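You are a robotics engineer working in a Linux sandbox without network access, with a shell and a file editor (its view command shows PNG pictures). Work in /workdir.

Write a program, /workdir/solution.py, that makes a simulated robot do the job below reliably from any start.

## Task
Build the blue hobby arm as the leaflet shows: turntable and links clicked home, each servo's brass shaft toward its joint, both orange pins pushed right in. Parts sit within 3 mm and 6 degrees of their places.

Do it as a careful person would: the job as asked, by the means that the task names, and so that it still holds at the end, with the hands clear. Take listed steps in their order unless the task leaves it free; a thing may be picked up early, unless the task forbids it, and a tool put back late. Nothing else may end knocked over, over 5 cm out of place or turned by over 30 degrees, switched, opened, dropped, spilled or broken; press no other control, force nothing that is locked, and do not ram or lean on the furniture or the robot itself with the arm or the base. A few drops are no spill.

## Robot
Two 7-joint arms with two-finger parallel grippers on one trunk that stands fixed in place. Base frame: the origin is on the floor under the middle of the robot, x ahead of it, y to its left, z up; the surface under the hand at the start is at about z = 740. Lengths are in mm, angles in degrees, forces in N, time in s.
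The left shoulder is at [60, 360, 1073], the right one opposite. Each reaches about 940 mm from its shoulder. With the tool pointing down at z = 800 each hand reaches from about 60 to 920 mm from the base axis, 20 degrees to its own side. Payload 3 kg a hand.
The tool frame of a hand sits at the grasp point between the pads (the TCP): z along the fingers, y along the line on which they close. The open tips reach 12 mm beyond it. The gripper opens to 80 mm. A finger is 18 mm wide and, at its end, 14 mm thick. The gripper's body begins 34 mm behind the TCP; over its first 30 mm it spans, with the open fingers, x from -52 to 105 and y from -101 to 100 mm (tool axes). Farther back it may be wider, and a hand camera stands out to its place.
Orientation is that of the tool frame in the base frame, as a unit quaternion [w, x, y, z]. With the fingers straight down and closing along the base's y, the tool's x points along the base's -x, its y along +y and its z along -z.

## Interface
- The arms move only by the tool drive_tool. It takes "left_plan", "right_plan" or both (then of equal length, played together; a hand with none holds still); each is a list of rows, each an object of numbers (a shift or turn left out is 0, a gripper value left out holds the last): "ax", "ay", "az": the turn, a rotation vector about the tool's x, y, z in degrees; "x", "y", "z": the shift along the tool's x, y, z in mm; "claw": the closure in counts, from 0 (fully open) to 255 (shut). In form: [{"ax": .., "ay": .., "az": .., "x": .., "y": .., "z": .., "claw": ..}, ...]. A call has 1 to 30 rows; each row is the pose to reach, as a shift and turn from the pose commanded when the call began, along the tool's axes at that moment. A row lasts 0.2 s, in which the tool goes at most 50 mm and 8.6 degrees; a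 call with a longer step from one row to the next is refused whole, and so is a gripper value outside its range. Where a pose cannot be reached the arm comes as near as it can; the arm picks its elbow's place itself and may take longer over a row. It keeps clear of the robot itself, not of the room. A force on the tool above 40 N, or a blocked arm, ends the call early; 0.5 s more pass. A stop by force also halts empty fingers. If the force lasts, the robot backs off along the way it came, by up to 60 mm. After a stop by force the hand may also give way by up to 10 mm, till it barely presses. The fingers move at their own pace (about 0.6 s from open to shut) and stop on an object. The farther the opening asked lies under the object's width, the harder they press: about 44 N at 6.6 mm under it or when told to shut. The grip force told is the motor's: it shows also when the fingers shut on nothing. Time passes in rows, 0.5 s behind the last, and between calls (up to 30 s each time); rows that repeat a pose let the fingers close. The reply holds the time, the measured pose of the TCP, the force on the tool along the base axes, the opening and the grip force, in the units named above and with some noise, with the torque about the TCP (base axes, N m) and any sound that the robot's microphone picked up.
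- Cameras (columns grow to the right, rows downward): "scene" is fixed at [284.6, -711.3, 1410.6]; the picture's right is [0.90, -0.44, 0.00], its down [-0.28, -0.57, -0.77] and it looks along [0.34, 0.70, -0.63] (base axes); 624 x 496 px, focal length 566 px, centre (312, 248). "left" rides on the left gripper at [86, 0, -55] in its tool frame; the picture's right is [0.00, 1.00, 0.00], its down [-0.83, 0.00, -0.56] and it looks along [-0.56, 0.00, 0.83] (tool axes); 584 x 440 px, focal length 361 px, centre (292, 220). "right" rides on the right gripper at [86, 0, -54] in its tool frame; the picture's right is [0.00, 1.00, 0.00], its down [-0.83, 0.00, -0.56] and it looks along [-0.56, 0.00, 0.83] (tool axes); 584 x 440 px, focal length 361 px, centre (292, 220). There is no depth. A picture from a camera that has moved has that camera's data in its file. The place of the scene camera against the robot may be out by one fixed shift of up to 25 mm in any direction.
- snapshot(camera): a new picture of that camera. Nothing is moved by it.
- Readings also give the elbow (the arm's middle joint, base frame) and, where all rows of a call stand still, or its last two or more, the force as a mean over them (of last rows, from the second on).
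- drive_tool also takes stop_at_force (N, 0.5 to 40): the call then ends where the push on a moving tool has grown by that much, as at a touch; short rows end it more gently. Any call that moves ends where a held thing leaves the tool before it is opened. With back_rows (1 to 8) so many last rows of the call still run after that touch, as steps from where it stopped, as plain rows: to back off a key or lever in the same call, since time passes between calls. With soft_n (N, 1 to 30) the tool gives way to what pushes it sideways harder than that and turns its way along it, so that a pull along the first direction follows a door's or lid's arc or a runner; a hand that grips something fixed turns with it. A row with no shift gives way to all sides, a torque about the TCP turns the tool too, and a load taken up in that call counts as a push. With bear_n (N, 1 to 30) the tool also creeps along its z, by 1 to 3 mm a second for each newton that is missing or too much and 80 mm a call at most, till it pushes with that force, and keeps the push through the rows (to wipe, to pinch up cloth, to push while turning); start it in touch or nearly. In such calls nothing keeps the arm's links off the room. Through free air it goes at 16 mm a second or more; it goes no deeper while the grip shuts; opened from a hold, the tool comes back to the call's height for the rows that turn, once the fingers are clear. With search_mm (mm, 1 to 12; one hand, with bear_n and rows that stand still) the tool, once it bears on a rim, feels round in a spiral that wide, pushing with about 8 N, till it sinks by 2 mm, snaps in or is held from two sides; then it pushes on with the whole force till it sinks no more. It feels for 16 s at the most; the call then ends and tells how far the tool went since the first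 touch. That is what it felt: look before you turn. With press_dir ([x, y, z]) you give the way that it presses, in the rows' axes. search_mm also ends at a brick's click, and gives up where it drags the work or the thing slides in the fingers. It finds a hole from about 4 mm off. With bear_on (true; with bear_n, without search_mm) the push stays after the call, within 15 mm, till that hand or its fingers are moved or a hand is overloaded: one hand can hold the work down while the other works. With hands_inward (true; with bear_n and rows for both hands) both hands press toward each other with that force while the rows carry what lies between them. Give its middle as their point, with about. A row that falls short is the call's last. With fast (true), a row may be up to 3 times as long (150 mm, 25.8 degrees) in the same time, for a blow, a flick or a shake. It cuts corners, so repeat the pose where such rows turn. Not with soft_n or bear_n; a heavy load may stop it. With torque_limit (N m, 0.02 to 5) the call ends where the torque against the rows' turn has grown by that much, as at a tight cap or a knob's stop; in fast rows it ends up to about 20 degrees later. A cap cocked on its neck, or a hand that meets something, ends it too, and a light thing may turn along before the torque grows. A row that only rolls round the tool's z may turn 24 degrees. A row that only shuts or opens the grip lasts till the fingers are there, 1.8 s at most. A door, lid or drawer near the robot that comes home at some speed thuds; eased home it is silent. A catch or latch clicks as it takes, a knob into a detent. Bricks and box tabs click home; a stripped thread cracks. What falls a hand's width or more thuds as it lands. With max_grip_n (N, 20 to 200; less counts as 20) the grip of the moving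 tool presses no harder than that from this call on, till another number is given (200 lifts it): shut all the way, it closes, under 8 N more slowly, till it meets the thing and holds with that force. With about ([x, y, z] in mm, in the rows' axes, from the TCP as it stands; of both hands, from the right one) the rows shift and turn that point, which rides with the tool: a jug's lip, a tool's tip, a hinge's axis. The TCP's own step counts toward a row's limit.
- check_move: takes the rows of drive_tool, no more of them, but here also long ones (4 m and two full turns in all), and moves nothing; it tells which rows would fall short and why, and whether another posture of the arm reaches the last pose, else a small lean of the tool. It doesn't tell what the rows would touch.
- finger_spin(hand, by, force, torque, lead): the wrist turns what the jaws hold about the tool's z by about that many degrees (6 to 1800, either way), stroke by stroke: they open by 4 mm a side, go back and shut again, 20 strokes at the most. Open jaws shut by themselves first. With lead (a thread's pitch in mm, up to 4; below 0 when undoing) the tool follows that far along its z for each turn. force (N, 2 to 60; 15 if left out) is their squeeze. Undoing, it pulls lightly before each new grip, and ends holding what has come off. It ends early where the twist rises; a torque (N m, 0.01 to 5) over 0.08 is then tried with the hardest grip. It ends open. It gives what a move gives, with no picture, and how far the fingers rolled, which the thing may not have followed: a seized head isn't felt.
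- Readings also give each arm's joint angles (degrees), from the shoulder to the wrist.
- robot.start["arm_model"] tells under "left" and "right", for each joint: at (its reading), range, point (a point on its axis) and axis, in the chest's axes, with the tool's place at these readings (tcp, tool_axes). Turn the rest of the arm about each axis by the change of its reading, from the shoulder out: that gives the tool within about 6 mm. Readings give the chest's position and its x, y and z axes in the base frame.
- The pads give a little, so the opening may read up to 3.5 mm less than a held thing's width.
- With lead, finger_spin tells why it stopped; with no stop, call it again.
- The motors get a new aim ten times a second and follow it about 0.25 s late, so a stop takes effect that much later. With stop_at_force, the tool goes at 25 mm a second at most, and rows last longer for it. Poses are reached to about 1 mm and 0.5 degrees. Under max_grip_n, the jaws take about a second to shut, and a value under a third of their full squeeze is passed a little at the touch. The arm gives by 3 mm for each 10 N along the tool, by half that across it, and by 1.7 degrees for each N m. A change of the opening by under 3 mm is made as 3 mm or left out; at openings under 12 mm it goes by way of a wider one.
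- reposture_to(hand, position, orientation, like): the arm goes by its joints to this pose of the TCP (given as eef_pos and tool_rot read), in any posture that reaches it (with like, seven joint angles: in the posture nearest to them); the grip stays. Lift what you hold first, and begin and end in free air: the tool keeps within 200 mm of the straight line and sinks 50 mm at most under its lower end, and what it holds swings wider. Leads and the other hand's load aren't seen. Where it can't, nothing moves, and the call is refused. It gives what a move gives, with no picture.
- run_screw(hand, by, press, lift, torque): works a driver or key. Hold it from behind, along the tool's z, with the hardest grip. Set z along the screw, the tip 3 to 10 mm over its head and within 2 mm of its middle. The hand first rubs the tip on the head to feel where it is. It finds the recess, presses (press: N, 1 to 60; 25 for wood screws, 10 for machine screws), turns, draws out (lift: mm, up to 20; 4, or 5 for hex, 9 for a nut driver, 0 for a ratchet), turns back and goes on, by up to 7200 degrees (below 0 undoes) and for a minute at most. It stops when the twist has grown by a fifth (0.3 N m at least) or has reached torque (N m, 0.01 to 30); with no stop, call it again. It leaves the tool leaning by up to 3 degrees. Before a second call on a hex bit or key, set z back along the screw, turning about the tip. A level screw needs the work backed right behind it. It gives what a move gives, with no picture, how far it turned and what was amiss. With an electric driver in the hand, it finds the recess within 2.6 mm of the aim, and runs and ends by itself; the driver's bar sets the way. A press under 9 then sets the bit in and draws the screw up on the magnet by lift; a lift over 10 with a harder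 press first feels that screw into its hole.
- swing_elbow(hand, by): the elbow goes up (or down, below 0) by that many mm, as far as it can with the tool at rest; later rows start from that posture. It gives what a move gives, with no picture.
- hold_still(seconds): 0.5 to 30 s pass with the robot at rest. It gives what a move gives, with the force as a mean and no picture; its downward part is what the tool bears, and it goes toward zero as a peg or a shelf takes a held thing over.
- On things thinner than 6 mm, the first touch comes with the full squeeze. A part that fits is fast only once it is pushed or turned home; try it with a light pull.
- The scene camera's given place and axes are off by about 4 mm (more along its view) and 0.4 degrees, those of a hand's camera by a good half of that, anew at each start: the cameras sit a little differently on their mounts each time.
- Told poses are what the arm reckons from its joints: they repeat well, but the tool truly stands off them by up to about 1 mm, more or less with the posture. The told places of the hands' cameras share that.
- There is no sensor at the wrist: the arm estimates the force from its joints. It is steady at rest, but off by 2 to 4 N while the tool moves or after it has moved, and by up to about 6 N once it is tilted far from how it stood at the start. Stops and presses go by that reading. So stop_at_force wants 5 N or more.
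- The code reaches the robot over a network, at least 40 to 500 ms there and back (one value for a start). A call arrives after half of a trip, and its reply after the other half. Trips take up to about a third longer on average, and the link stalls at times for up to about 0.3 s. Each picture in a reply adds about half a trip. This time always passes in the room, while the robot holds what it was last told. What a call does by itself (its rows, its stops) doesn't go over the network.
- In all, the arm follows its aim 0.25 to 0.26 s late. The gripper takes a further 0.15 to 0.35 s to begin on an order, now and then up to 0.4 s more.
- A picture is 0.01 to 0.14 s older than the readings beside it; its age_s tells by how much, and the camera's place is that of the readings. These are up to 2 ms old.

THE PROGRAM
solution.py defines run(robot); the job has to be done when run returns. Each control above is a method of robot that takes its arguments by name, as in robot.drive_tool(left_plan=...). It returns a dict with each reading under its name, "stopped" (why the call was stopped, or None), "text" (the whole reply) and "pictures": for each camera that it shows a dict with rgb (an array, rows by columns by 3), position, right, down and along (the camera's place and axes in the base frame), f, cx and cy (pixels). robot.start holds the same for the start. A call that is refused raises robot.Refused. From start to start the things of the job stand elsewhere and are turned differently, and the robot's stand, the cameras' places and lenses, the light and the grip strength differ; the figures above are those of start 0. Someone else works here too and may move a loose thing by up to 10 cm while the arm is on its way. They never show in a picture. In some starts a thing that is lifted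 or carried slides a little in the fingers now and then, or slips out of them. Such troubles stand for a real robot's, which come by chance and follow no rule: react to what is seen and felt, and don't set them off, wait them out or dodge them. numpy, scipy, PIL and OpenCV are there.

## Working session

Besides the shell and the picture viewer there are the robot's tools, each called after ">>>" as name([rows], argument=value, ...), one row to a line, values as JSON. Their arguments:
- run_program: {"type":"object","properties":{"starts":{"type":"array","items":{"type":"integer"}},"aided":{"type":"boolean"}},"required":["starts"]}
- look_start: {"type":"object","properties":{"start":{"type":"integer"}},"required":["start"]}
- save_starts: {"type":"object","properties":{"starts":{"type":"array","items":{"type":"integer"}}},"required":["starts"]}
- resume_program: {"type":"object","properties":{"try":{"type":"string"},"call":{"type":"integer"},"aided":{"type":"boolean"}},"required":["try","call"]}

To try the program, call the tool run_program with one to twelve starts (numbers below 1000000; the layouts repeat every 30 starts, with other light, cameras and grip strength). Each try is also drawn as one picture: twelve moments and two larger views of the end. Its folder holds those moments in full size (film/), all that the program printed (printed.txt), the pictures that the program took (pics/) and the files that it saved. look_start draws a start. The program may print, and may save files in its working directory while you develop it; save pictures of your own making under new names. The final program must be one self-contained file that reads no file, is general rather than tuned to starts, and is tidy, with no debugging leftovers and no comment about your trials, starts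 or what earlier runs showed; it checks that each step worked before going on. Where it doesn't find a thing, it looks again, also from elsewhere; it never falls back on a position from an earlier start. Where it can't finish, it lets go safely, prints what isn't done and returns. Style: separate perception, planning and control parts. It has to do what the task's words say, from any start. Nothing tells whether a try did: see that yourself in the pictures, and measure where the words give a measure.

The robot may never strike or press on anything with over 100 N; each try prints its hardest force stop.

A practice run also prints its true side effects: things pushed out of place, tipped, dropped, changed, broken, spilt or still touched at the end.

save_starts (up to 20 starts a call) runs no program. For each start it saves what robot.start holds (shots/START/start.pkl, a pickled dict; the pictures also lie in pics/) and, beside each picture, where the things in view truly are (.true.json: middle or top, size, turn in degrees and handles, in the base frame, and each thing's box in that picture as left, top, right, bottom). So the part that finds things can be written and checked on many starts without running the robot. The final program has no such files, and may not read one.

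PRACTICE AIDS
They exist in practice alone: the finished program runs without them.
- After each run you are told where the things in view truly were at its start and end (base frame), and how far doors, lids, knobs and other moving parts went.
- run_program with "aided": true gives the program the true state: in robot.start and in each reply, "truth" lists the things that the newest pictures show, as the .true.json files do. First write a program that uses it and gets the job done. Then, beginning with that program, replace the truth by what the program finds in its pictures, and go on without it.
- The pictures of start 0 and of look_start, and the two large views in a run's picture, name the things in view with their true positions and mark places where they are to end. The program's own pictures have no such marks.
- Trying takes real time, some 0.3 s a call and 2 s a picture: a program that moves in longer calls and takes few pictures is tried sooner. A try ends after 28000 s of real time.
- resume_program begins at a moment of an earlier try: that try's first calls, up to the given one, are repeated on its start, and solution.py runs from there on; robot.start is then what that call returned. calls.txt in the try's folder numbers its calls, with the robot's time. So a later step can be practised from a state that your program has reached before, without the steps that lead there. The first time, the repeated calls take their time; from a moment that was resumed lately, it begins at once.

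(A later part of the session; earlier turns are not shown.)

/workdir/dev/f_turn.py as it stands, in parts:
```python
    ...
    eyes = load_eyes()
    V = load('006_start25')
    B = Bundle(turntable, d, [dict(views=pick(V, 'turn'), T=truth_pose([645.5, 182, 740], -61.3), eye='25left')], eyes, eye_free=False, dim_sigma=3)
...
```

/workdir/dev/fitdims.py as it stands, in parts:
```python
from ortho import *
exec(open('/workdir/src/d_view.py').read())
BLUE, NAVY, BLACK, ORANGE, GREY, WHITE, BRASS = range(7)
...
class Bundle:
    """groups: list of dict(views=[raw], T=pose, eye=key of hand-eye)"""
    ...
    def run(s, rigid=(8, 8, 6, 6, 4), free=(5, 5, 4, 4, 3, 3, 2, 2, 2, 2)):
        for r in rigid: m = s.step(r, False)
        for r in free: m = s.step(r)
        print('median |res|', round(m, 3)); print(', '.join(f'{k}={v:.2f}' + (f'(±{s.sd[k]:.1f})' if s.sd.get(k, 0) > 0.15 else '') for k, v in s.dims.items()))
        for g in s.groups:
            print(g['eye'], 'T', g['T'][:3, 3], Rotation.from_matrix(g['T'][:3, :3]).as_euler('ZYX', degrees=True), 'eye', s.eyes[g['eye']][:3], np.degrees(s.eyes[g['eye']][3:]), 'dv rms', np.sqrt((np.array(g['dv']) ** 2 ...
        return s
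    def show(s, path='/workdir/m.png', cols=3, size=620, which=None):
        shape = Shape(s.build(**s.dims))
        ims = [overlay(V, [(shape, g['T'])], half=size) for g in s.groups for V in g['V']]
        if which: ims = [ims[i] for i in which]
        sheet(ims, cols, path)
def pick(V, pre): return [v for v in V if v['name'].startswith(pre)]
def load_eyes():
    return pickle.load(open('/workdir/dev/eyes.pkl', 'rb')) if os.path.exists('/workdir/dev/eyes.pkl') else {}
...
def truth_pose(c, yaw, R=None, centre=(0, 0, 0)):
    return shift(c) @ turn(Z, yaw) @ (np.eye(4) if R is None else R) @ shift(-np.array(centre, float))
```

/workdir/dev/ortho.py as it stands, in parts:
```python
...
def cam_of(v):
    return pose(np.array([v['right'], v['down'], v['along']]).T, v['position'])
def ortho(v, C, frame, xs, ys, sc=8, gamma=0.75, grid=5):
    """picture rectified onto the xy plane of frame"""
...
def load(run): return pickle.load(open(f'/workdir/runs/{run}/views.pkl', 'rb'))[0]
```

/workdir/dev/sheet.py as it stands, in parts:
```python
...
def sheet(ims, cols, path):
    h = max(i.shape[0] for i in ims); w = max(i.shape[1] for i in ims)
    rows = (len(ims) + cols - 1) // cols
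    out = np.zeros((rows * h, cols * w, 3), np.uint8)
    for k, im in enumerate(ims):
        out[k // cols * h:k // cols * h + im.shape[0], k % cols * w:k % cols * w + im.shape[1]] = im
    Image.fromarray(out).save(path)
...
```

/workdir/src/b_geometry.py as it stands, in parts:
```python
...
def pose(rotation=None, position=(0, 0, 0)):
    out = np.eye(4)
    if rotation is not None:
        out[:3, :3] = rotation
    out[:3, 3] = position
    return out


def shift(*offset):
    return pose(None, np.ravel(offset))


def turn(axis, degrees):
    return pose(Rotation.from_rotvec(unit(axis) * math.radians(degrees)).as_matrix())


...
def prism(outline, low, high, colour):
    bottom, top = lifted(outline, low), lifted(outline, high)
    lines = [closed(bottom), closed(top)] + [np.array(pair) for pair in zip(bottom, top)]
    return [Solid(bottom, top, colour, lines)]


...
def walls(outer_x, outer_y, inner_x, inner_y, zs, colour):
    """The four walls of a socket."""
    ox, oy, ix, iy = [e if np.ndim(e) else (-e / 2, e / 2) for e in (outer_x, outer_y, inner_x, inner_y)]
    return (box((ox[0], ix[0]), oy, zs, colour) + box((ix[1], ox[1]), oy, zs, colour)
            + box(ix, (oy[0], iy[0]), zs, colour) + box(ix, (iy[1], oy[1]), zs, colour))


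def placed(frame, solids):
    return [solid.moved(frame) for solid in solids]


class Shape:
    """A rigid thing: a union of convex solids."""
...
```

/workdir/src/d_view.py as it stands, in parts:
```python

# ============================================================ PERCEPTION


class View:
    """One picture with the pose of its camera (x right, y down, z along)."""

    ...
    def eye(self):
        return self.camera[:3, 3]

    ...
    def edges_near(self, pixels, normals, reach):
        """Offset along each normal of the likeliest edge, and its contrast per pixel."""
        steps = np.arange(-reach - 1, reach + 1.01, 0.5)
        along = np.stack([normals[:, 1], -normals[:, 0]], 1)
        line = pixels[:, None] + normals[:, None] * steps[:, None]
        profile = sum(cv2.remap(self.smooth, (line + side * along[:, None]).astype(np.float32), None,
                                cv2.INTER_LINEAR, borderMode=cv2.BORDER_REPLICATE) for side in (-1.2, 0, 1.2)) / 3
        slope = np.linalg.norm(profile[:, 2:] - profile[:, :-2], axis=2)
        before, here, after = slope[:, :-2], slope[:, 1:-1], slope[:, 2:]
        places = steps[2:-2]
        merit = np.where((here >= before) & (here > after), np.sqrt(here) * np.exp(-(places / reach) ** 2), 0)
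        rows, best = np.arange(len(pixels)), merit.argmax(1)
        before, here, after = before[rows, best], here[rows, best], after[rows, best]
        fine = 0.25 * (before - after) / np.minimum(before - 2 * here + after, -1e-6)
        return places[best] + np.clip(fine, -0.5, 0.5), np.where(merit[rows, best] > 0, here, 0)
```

View /workdir/m.png

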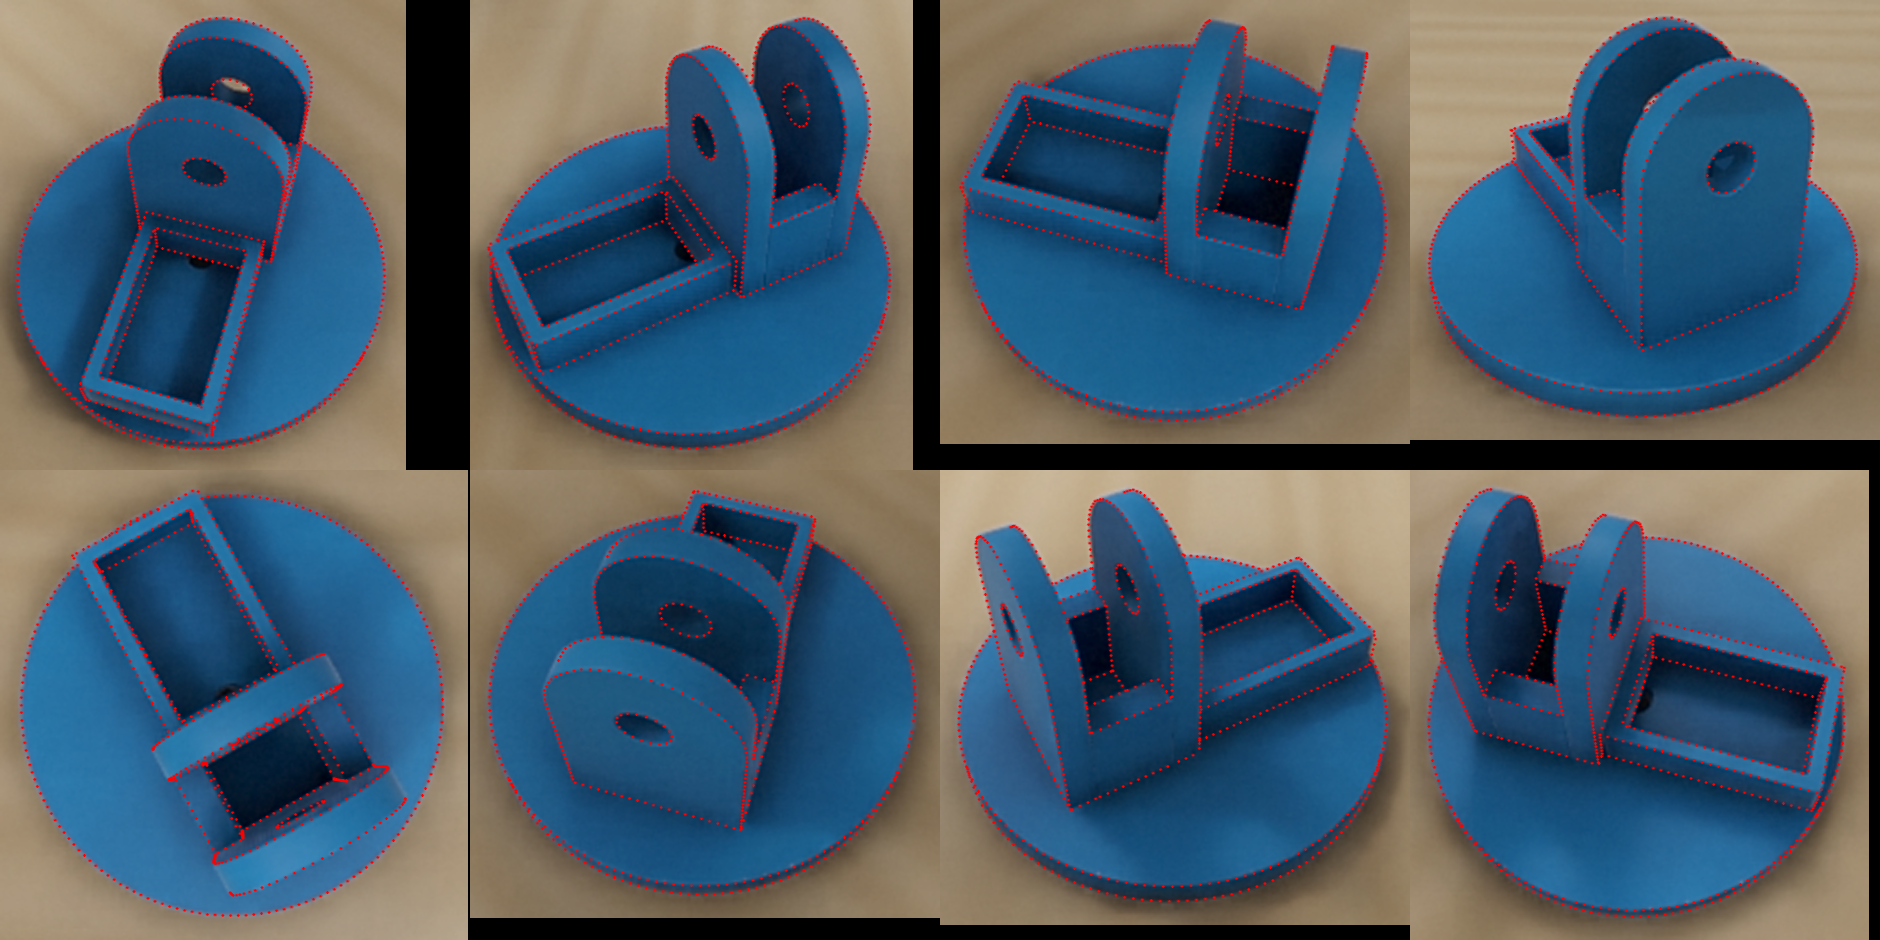

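```bash
cd /workdir && cat > dev/t3.py <<'E'
from f_turn import *
import fitdims
for gam in (1.0, 1.6, 2.2):
    def smooth(self): return cv2.GaussianBlur((self.rgb.astype(np.float32) / 255) ** gam, (0, 0), 0.7)
    def edges_near(self, pixels, normals, reach):
        if not hasattr(self, '_s'): self._s = smooth(self)
        steps = np.arange(-reach - 1, reach + 1.01, 0.5)
        along = np.stack([normals[:, 1], -normals[:, 0]], 1)
        line = pixels[:, None] + normals[:, None] * steps[:, None]
        profile = sum(cv2.remap(self._s, (line + side * along[:, None]).astype(np.float32), None,
                                cv2.INTER_LINEAR, borderMode=cv2.BORDER_REPLICATE) for side in (-1.2, 0, 1.2)) / 3
        slope = np.linalg.norm(profile[:, 2:] - profile[:, :-2], axis=2)
        g = 255 * profile ** (1 / gam)
        seen = np.linalg.norm(g[:, 2:] - g[:, :-2], axis=2)[:, 1:-1]
        before, here, after = slope[:, :-2], slope[:, 1:-1], slope[:, 2:]
        places = steps[2:-2]
        merit = np.where((here >= before) & (here > after), np.sqrt(seen) * np.exp(-(places / reach) ** 2), 0)
        rows, best = np.arange(len(pixels)), merit.argmax(1)
        before, here, after = before[rows, best], here[rows, best], after[rows, best]
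        fine = 0.25 * (before - after) / np.minimum(before - 2 * here + after, -1e-9)
        return places[best] + np.clip(fine, -0.5, 0.5), np.where(merit[rows, best] > 0, seen[rows, best], 0)
    View.edges_near = edges_near
    eyes = load_eyes(); V = load('006_start25')
    print(gam)
    B = Bundle(turntable, d, [dict(views=pick(V, 'turn'), T=truth_pose([645.5, 182, 740], -61.3), eye='25left')], eyes, eye_free=False, dim_sigma=3).run()
E
python3 dev/t3.py; python3 dev/sheet.py runs/007_start25 upper 200 5 m.png
```

```text
1.0
median |res| 0.198
R=41.70, h=5.17, cw=31.46, zc=35.40, y0=-28.69, y1=-23.25, y2=-8.43, y3=-2.96, sw=20.70, sh=23.42, pw=26.84, pi=20.92, p1=0.42, p2=35.34, p3=38.24, ph=14.20, zh=35.57, rh=4.33
25left T [645.43 182.13 740.42] [-61.28  -0.     0.18] eye [-1.85 -1.14  6.36] [-0.06  0.02 -0.03] dv rms [0.18 0.1  0.13 0.02 0.03 0.02]
1.6
median |res| 0.183
R=41.73, h=5.34, cw=31.52, zc=35.48, y0=-28.70, y1=-23.27, y2=-8.40, y3=-2.97, sw=20.81, sh=23.45, pw=26.81, pi=21.00, p1=0.38, p2=35.37, p3=38.25, ph=14.29, zh=35.64, rh=4.37
25left T [645.4  182.14 740.34] [-61.27   0.01   0.18] eye [-1.85 -1.14  6.36] [-0.06  0.02 -0.03] dv rms [0.18 0.08 0.12 0.01 0.02 0.02]
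2.2
median |res| 0.174
R=41.74, h=5.49, cw=31.58, zc=35.58, y0=-28.70, y1=-23.27, y2=-8.36, y3=-2.98, sw=20.89, sh=23.51, pw=26.78, pi=21.06, p1=0.36, p2=35.41, p3=38.24, ph=14.40, zh=35.72, rh=4.41
25left T [645.39 182.14 740.23] [-61.27   0.02   0.18] eye [-1.85 -1.14  6.36] [-0.06  0.02 -0.03] dv rms [0.17 0.08 0.13 0.02 0.02 0.03]
```

View /workdir/m.png

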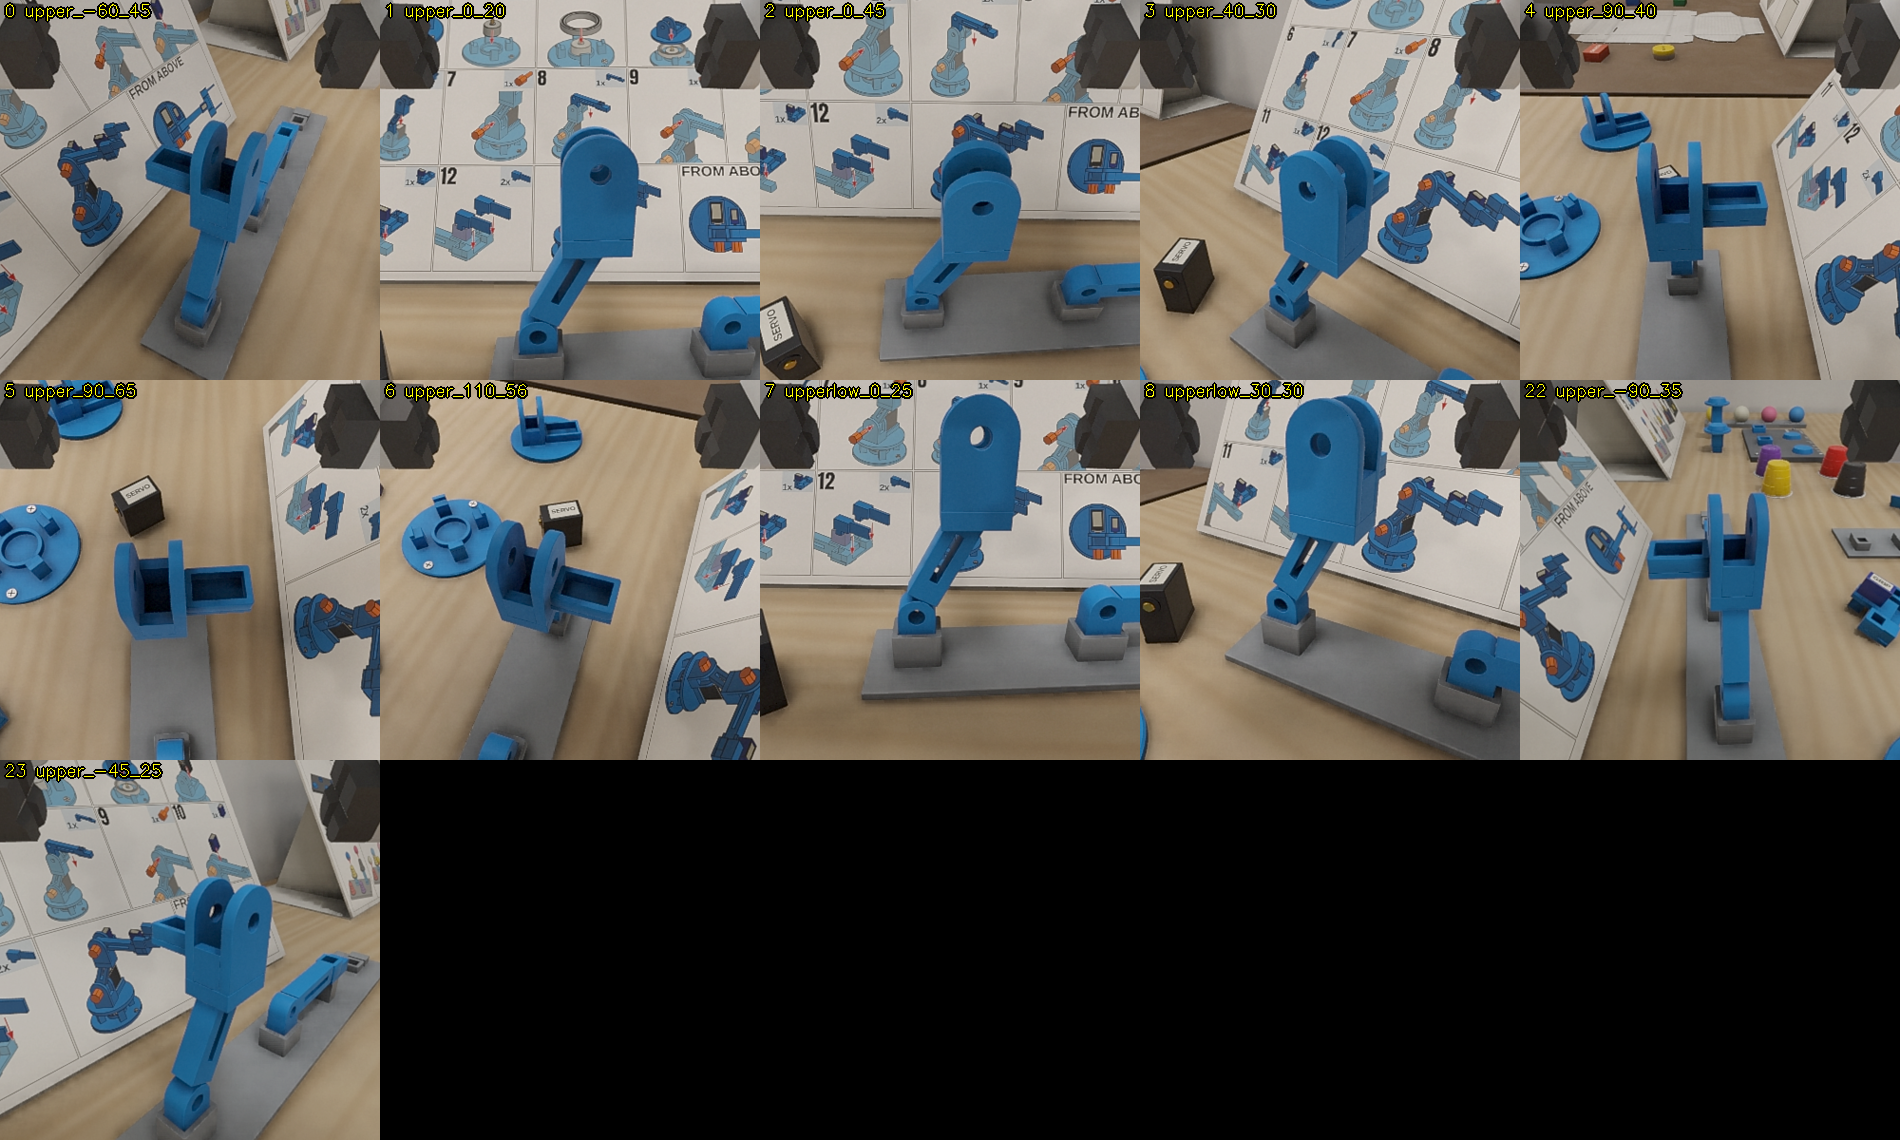

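```bash
cd /workdir && python3 - <<'E'
s=open('src/d_view.py').read()
s=s.replace('''    def smooth(self):
        return cv2.GaussianBlur(self.rgb.astype(np.float32), (0, 0), 0.7)
''','''    def light(self):
        """The smoothed picture in linear light, where edges lie at their true places."""
        return cv2.GaussianBlur((self.rgb.astype(np.float32) / 255) ** GAMMA, (0, 0), 0.7)
''').replace('cv2.remap(self.smooth,','cv2.remap(self.light,')
s=s.replace('''        before, here, after = slope[:, :-2], slope[:, 1:-1], slope[:, 2:]
        places = steps[2:-2]
        merit = np.where((here >= before) & (here > after), np.sqrt(here) * np.exp(-(places / reach) ** 2), 0)
''','''        levels = 255 * profile ** (1 / GAMMA)
        contrast = np.linalg.norm(levels[:, 3:-1] - levels[:, 1:-3], axis=2)
        before, here, after = slope[:, :-2], slope[:, 1:-1], slope[:, 2:]
        places = steps[2:-2]
        merit = np.where((here >= before) & (here > after), np.sqrt(contrast) * np.exp(-(places / reach) ** 2), 0)
''').replace("-1e-6)\n        return places[best] + np.clip(fine, -0.5, 0.5), np.where(merit[rows, best] > 0, here, 0)","-1e-9)\n        return places[best] + np.clip(fine, -0.5, 0.5), np.where(merit[rows, best] > 0, contrast[rows, best], 0)")
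s=s.replace("PERCEPTION\n\n","PERCEPTION\n\nGAMMA = 2.2\n\n")
open('src/d_view.py','w').write(s)
E
python3 dev/f_base.py | head -30
cat >> dev/fitdims.py <<'E'
def arch(w, z0, zc, n=12):
    a = np.linspace(0, np.pi, n + 1)
    return np.vstack([[[-w / 2, z0], [w / 2, z0]], np.stack([w / 2 * np.cos(a), zc + w / 2 * np.sin(a)], 1)])
UPRIGHT = pose(np.array([X, Z, -Y]).T)   # outline (x, z), extruded along -y
def plate(outline, ys, colour, smooth=False):
    s = prism(np.array(outline, float), -max(ys), -min(ys), colour)
    if smooth: s[0].lines = s[0].lines[:4]
    return placed(UPRIGHT, s)
def bore(x, z, r, ys):
    s = rod(r, -max(ys) - 0.02, -min(ys) + 0.02, BLACK, sides=12)
    s[0].barrels = []
    return placed(shift(x, 0, z) @ UPRIGHT, s)
def cam_true(v, key):
    e = load_eyes()[key + v['cam']]
    return cam_of(v) @ pose(Rotation.from_rotvec(e[3:]).as_matrix(), e[:3])
E
cat > dev/t4.py <<'E'
from fitdims import *
V = load('007_start25')
T = truth_pose([757, -50, 812], -87, centre=(17, 15, 67))
ims = [ortho(V[i], cam_true(V[i], '25'), T @ shift(0, y, 0) @ UPRIGHT, (-20, 55), (-5, 140), sc=7) for i, y in ((7, -7), (1, -7), (7, -13))]
ims.append(ortho(V[5], cam_true(V[5], '25'), T @ shift(0, 0, 106), (0, 55), (-25, 55), sc=7))
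sheet(ims, 4, '/workdir/m.png')
E
python3 dev/t4.py
```

```text
median |res| 0.209
R=45.91, h=4.27, ri=14.65, ro=17.40, hr=10.89, p0=23.05, p1=33.33, pw=11.74, ph=19.82, l0=29.72, lh=23.82, sx=39.02, sr=3.76, sh=6.86
25right T [619.23  15.15 740.32] [-90.    -0.06   0.  ] eye [-0.97 -1.1  -1.9 ] [ 0.05  0.09 -0.07] dv rms [0.08 0.07 0.16 0.02 0.02 0.01]
25left T [619.69  15.68 739.63] [-90.01   0.07   0.08] eye [-1.81 -1.17  5.95] [-0.03  0.01 -0.01] dv rms [0.13 0.09 0.1  0.02 0.02 0.02]
27right T [619.97  15.43 740.55] [-89.98  -0.04   0.12] eye [-0.84  1.37  0.26] [ 0.04 -0.13  0.05] dv rms [0.06 0.08 0.09 0.03 0.02 0.01]
27left T [620.55  15.23 739.34] [-90.02   0.02   0.14] eye [ 0.84 -0.63  3.17] [-0.01 -0.11 -0.1 ] dv rms [0.07 0.06 0.13 0.03 0.01 0.01]
0right T [670.35  15.07 740.53] [-89.98   0.04   0.06] eye [ 0.26 -0.23 -0.98] [ 0.09 -0.27 -0.01] dv rms [0.08 0.09 0.12 0.02 0.01 0.02]
0left T [669.44  16.27 738.7 ] [-90.05   0.19   0.07] eye [-1.6   1.64  5.19] [-0.06 -0.21  0.12] dv rms [0.09 0.16 0.14 0.03 0.01 0.01]
median |res| 0.21
R=45.91, h=4.27, ri=14.65, ro=17.40, hr=10.89, p0=23.05, p1=33.33, pw=11.74, ph=19.82, l0=29.72, lh=23.82, sx=39.02, sr=3.76, sh=6.86
3right T [669.49  65.32 740.33] [-90.05  -0.07   0.05] eye [ 0.75 -0.07 -3.05] [ 0.18 -0.09 -0.17] dv rms [0.09 0.11 0.11 0.02 0.01 0.01]
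3left T [669.51  64.26 739.92] [-90.09  -0.02  -0.  ] eye [0.76 0.43 2.85] [-0.03  0.28 -0.06] dv rms [0.08 0.14 0.19 0.02 0.01 0.01]
9right T [620.26 -34.56 740.76] [-89.98  -0.04   0.12] eye [0.8  0.   4.25] [-0.01 -0.07  0.12] dv rms [0.05 0.09 0.09 0.03 0.01 0.02]
9left T [619.52 -35.   739.35] [-90.1    0.03   0.09] eye [-1.53  0.57  0.83] [-0.09  0.07  0.01] dv rms [0.05 0.04 0.11 0.02 0.01 0.01]
14right T [619.89  15.06 741.21] [-90.02  -0.05   0.06] eye [-2.48 -0.87  2.64] [0.29 0.23 0.17] dv rms [0.07 0.09 0.11 0.02 0.01 0.02]
14left T [619.92  15.16 739.2 ] [-89.87   0.03   0.03] eye [2.54 0.61 0.33] [ 0.1  -0.13 -0.12] dv rms [0.07 0.09 0.12 0.02 0.01 0.02]
22right T [619.79  14.96 740.28] [-89.93  -0.05   0.1 ] eye [ 0.51 -1.34 -0.43] [ 0.13  0.25 -0.05] dv rms [0.1  0.08 0.06 0.02 0.02 0.02]
22left T [621.11  14.54 739.52] [-89.99  -0.08   0.16] eye [ 0.23 -1.94  5.32] [-0.14  0.01 -0.2 ] dv rms [0.1  0.11 0.17 0.03 0.02 0.02]
29right T [620.09 -84.36 740.68] [-89.91  -0.05   0.19] eye [2.63 0.21 6.71] [0.05 0.06 0.09] dv rms [0.07 0.1  0.12 0.02 0.02 0.01]
29left T [620.23 -84.66 739.48] [-89.91  -0.04   0.13] eye [ 2.14 -1.54 -2.94] [0.14 0.14 0.03] dv rms [0.14 0.11 0.36 0.03 0.03 0.01]
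calright_0_56_300 [ 0.03  0.1  -0.04 -0.03  0.01  0.  ]
calright_0_56_150 [-0.1  -0.02 -0.13 -0.02 -0.01 -0.01]
calright_0_30_170 [-0.09  0.03 -0.12  0.04 -0.   -0.  ]
calright_0_35_300 [ 0.17  0.1   0.03 -0.01  0.04  0.  ]
calright_45_75_260 [-0.    0.01  0.13  0.   -0.02  0.01]
calright_90_56_150 [-0.06 -0.12  0.12 -0.   -0.   -0.03]
calright_90_40_280 [-0.1  -0.12  0.02  0.05 -0.02 -0.01]
calright_140_56_240 [ 0.04 -0.09  0.07  0.02  0.02 -0.01]
calright_140_56_160 [ 0.05 -0.04  0.22 -0.01  0.   -0.  ]
calright_-60_56_160 [-0.01  0.02 -0.44 -0.04  0.    0.02]
```

View /workdir/m.png

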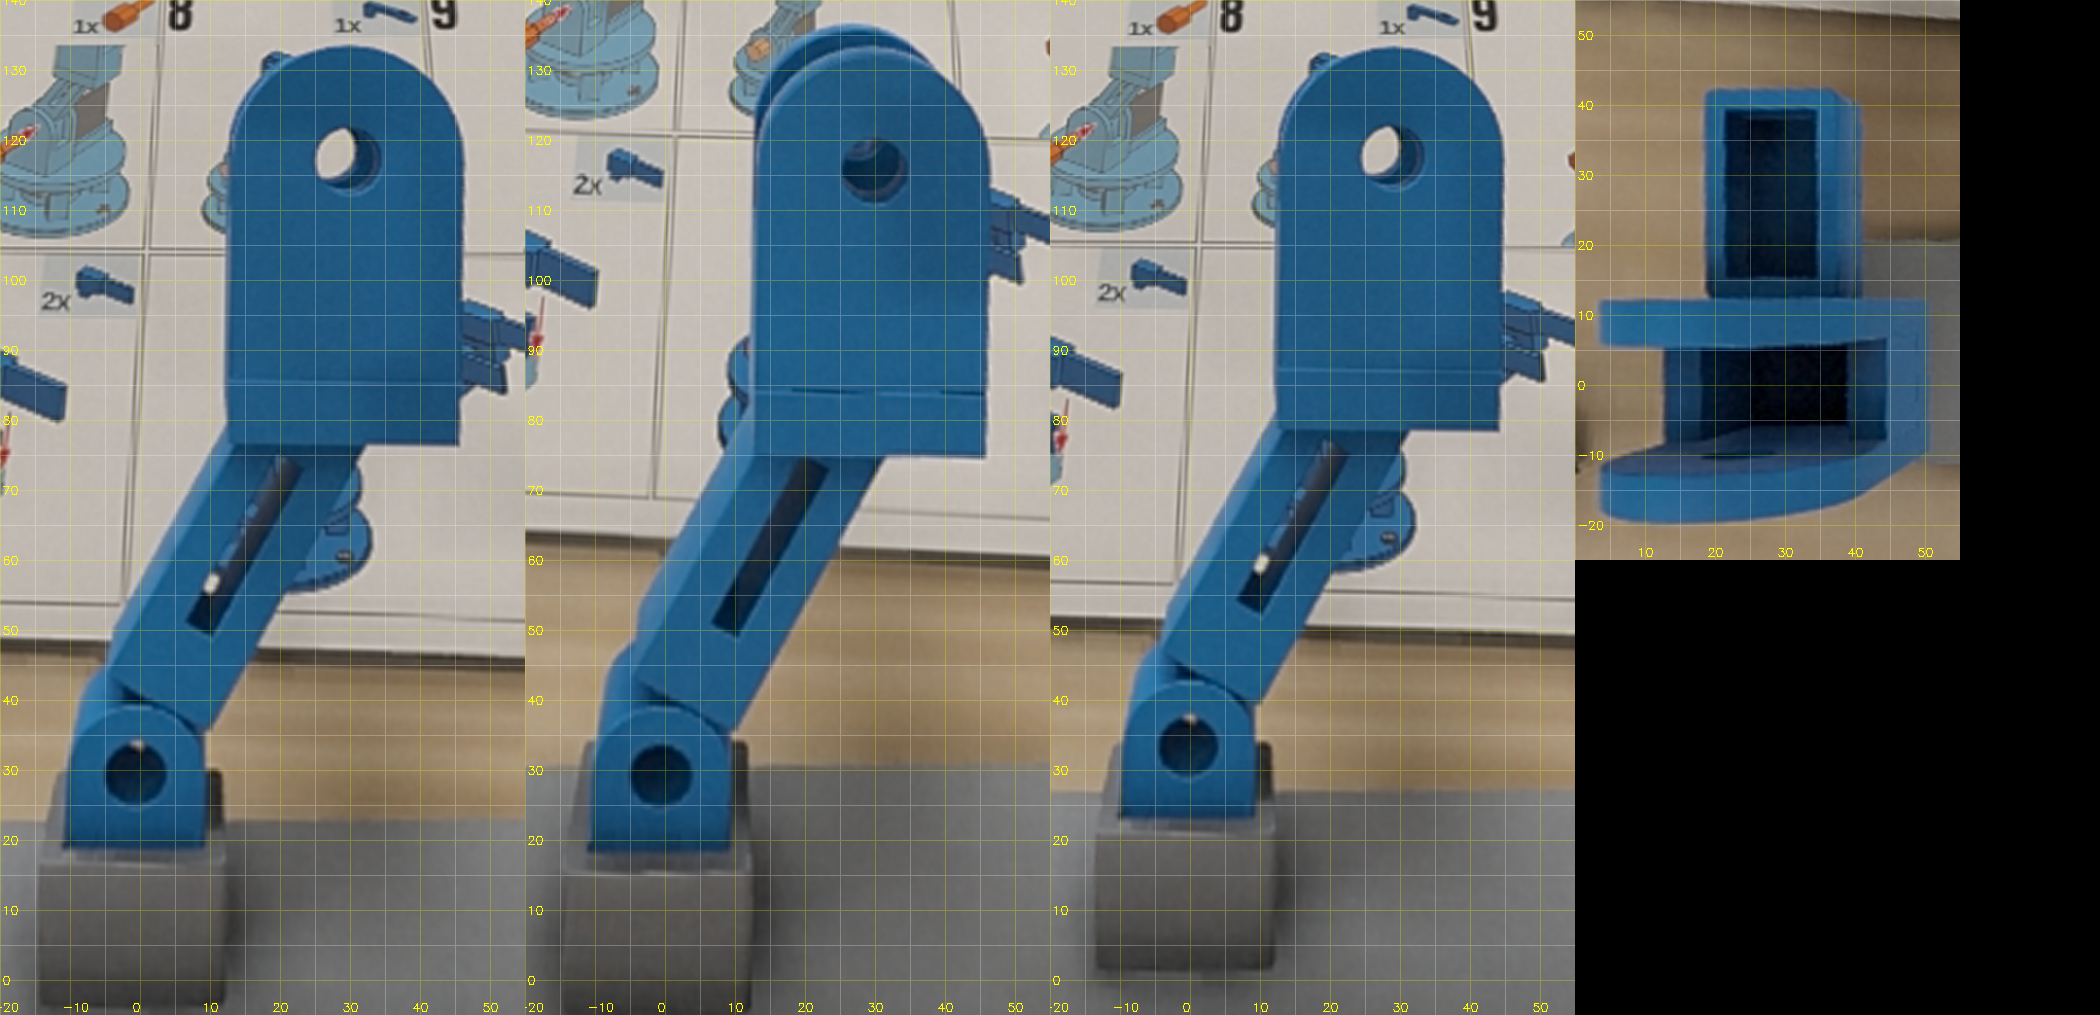

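```bash
cd /workdir && python3 dev/sheet.py runs/007_start29 lyupper,lyfore 190 6 m.png; python3 dev/sheet.py runs/007_start27 lyupper,lyfore 190 6 m2.png; python3 - <<'E'
import json
for s in (29,27):
    for t in {t['name']+str(t['centre']):t for c in ('scene','right','left') for t in json.load(open(f'/workdir/shots/{s}/pics/000_{c}.true.json'))['things']}.values():
        if 'link' in t['name'] or 'large' in t['name']: print(s,{k:v for k,v in t.items() if k!='box'})
E
```

```text
29 {'name': 'large servo', 'centre': [753.0, -4.0, 760.0], 'size': [20.0, 34.0, 40.0], 'yaw': 44.0, 'tilt': 0, 'foot_top_z': [740.0, 780.0]}
29 {'name': 'upper arm link', 'centre': [679.0, -75.0, 759.0], 'size': [54.0, 56.0, 134.0], 'yaw': 102.0, 'tilt': 104, 'foot_top_z': [716.0, 802.0]}
29 {'name': 'forearm link', 'centre': [734.0, -148.0, 753.0], 'size': [115.0, 17.0, 39.0], 'yaw': 153.0, 'tilt': 91, 'foot_top_z': [743.0, 763.0]}
27 {'name': 'large servo', 'centre': [720.0, 138.0, 760.0], 'size': [20.0, 34.0, 40.0], 'yaw': -3.0, 'tilt': 0, 'foot_top_z': [740.0, 780.0]}
27 {'name': 'upper arm link', 'centre': [741.0, -22.0, 760.0], 'size': [54.0, 56.0, 134.0], 'yaw': 160.0, 'tilt': 105, 'foot_top_z': [716.0, 803.0]}
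27 {'name': 'forearm link', 'centre': [661.0, -198.0, 748.0], 'size': [115.0, 17.0, 39.0], 'yaw': 85.0, 'tilt': 90, 'foot_top_z': [739.0, 757.0]}
```

View /workdir/m.png

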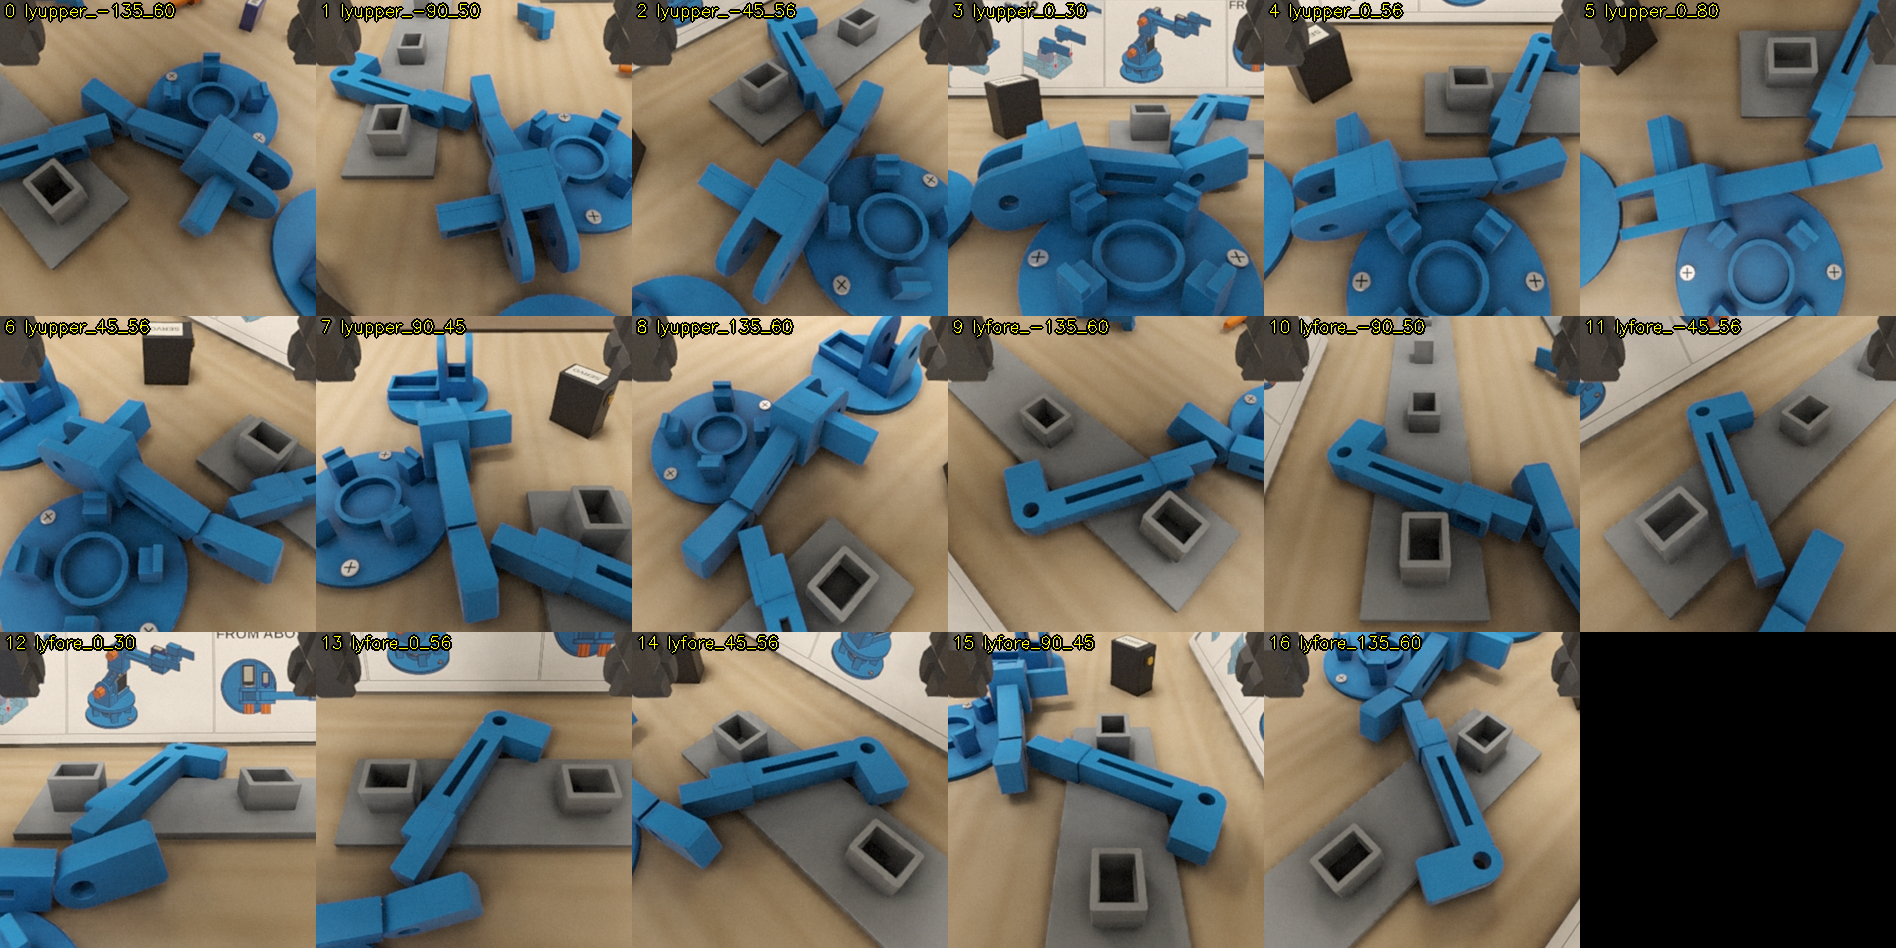

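View /workdir/m2.png

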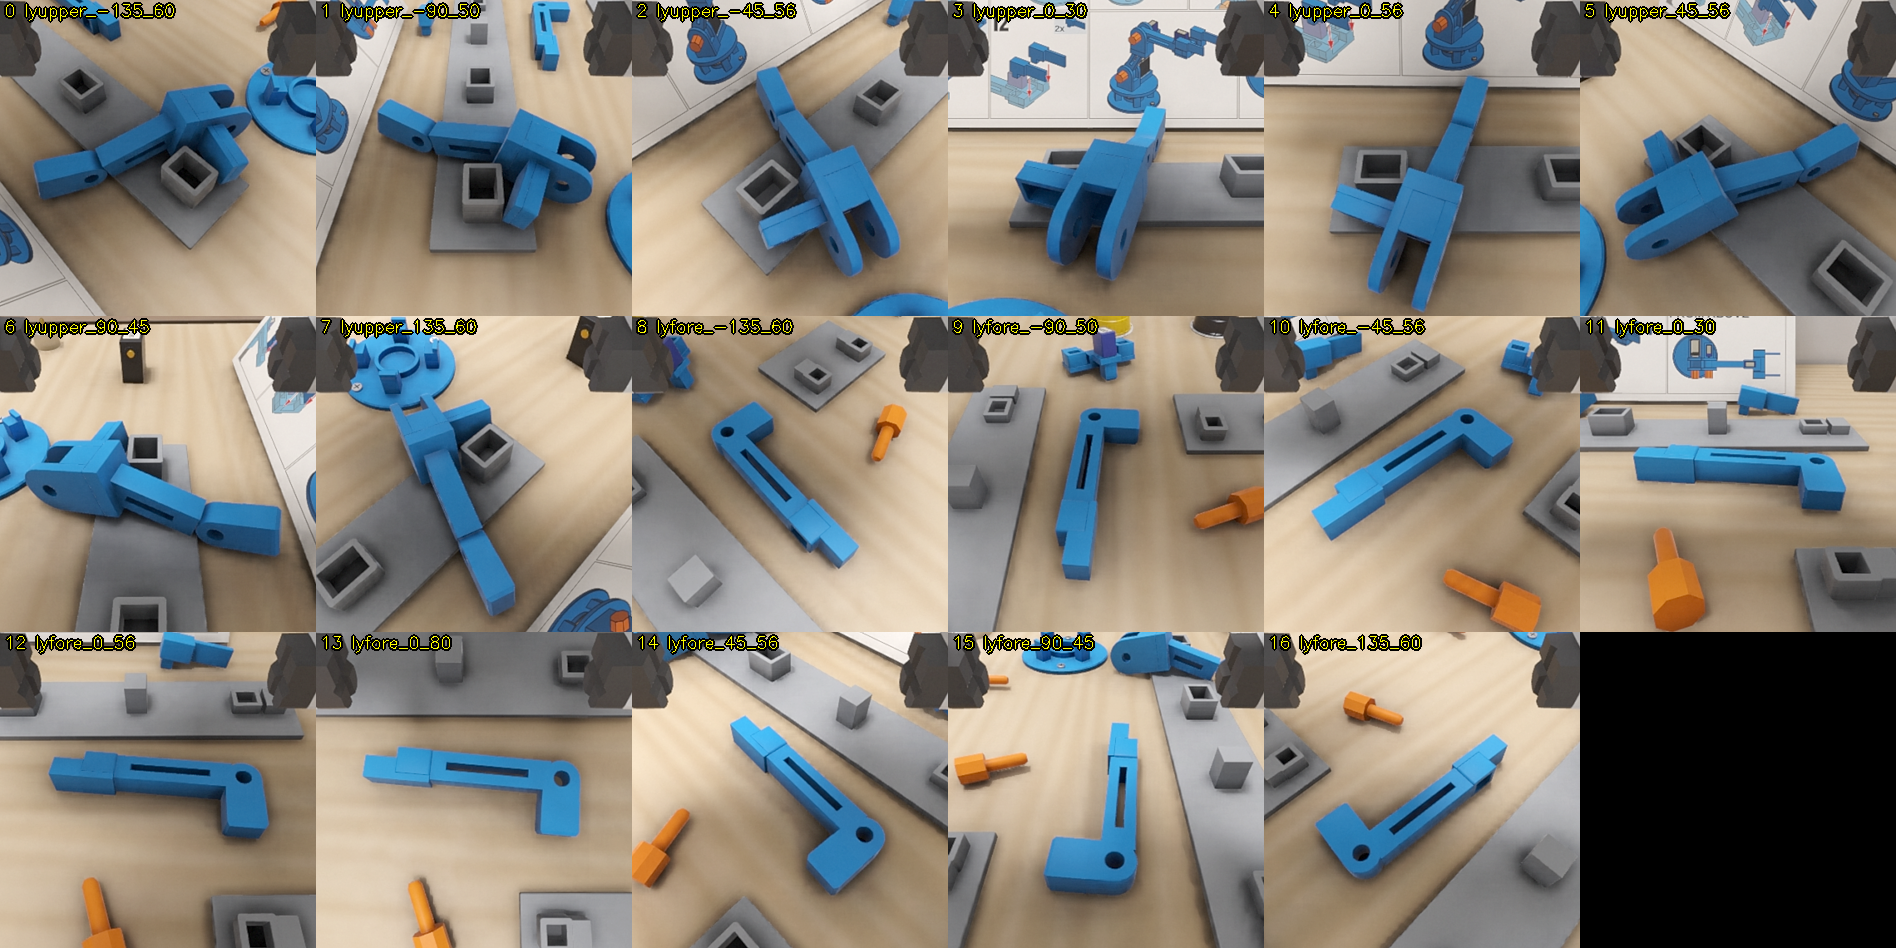

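```bash
cd /workdir && cat > dev/f_upper.py <<'E'
from fitdims import *
def upper(tw, tt, zt, zth, rt, bx, bz, ba, bw, bt, s0, sw, ex, cw, z0, z1, zc, zh, rh, yi, yo, sw2, sh, pw, pi, p1, p2, p3, pz0, pz1, pz2):
    s = plate(arch(tw, 0, zt), (-tt / 2, tt / 2), BLUE, True) + bore(0, zth, rt, (-tt / 2, tt / 2))
    F = shift(bx, 0, bz) @ turn(Y, ba)
    s += placed(F, box(bw, bt, (0, s0), BLUE) + box((sw / 2, bw / 2), bt, (s0, 50), BLUE) + box((-sw / 2, -bw / 2), bt, (s0, 50), BLUE))
    head = box(cw, 2 * yo, (z0, z1), BLUE)
    for sg in (1, -1):
        head += plate(arch(cw, z1, zc), (sg * yi, sg * yo), BLUE, True) + bore(0, zh, rh, (sg * yi, sg * yo))
        head += box((sg * sw2 / 2, sg * cw / 2), 2 * yi, (z1, sh), BLUE)
    head += box(pw, (yo, p3), (pz0, pz1), BLUE) + walls(pw, (yo, p3), pi, (p1, p2), (pz1, pz2), BLUE)
    return s + placed(shift(ex, 0, 0), head)
d = dict(tw=20, tt=14, zt=30, zth=30, rt=4.4, bx=3, bz=40, ba=30, bw=16, bt=14, s0=12, sw=4, ex=28.5, cw=32, z0=79.5, z1=88, zc=118, zh=118, rh=4.4, yi=7.4, yo=13, sw2=21, sh=106, pw=19, pi=13, p1=16, p2=40, p3=43, pz0=93, pz1=96, pz2=106)
def lying(c, head, tilt):
    R = np.eye(4); R[:3, :3] = np.array([Z, -Y, X]).T
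    return truth_pose(c, head, turn(Y, tilt - 90) @ R, (17, 15, 67))
if __name__ == '__main__':
    eyes = load_eyes()
    V = load('007_start25')
    st = Shape(box(27, 21, (-5, 18), GREY))
    T = truth_pose([757, -50, 812], -87, centre=(17.5, 15.5, 67.3))
    G = [dict(views=[v for v in pick(V, 'upper') if v['cam'] == h], T=T, eye='25' + h, others=[(st, T)]) for h in ('right', 'left')]
    G += [dict(views=pick(load('007_start27'), 'lyupper'), T=lying([741, -22, 760], 160, 105), eye='27right')]
    B = Bundle(upper, d, G, eyes, eye_free=False, dim_sigma=3)
    if len(sys.argv) > 1: B.run(rigid=(15, 15, 12, 12, 8, 8, 6, 6, 4))
    B.show(cols=5, size=400, which=[0,2,3,4,5,6,7,8,9,10,11,12,14,16,17])
E
python3 dev/f_upper.py 1
```

```text
median |res| 0.181
tw=19.71, tt=13.91, zt=29.16, zth=29.47, rt=4.34, bx=3.11, bz=39.46, ba=27.85, bw=16.64, bt=13.85, s0=11.91, sw=4.60, ex=28.02, cw=31.71, z0=78.49, z1=87.62(±0.4), zc=117.39, zh=117.50(±0.2), rh=4.42, yi=7.49, yo=12.91, sw2=20.98, sh=105.30, pw=18.61, pi=13.06, p1=16.04, p2=39.98, p3=42.77, pz0=94.57(±0.3), pz1=94.44, pz2=106.27
25right T [740.06 -32.45 746.06] [-86.69   1.02  -0.08] eye [-0.97 -1.1  -1.9 ] [ 0.05  0.09 -0.07] dv rms [0.12 0.13 0.17 0.02 0.02 0.04]
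25left T [740.65 -32.18 745.33] [-86.55   1.16   0.03] eye [-1.81 -1.17  5.95] [-0.03  0.01 -0.01] dv rms [0.07 0.04 0.11 0.01 0.02 0.  ]
27right T [800.04 -60.4  761.23] [160.21 -74.75 179.16] eye [-0.84  1.37  0.26] [ 0.04 -0.13  0.05] dv rms [0.08 0.09 0.23 0.02 0.02 0.02]
```

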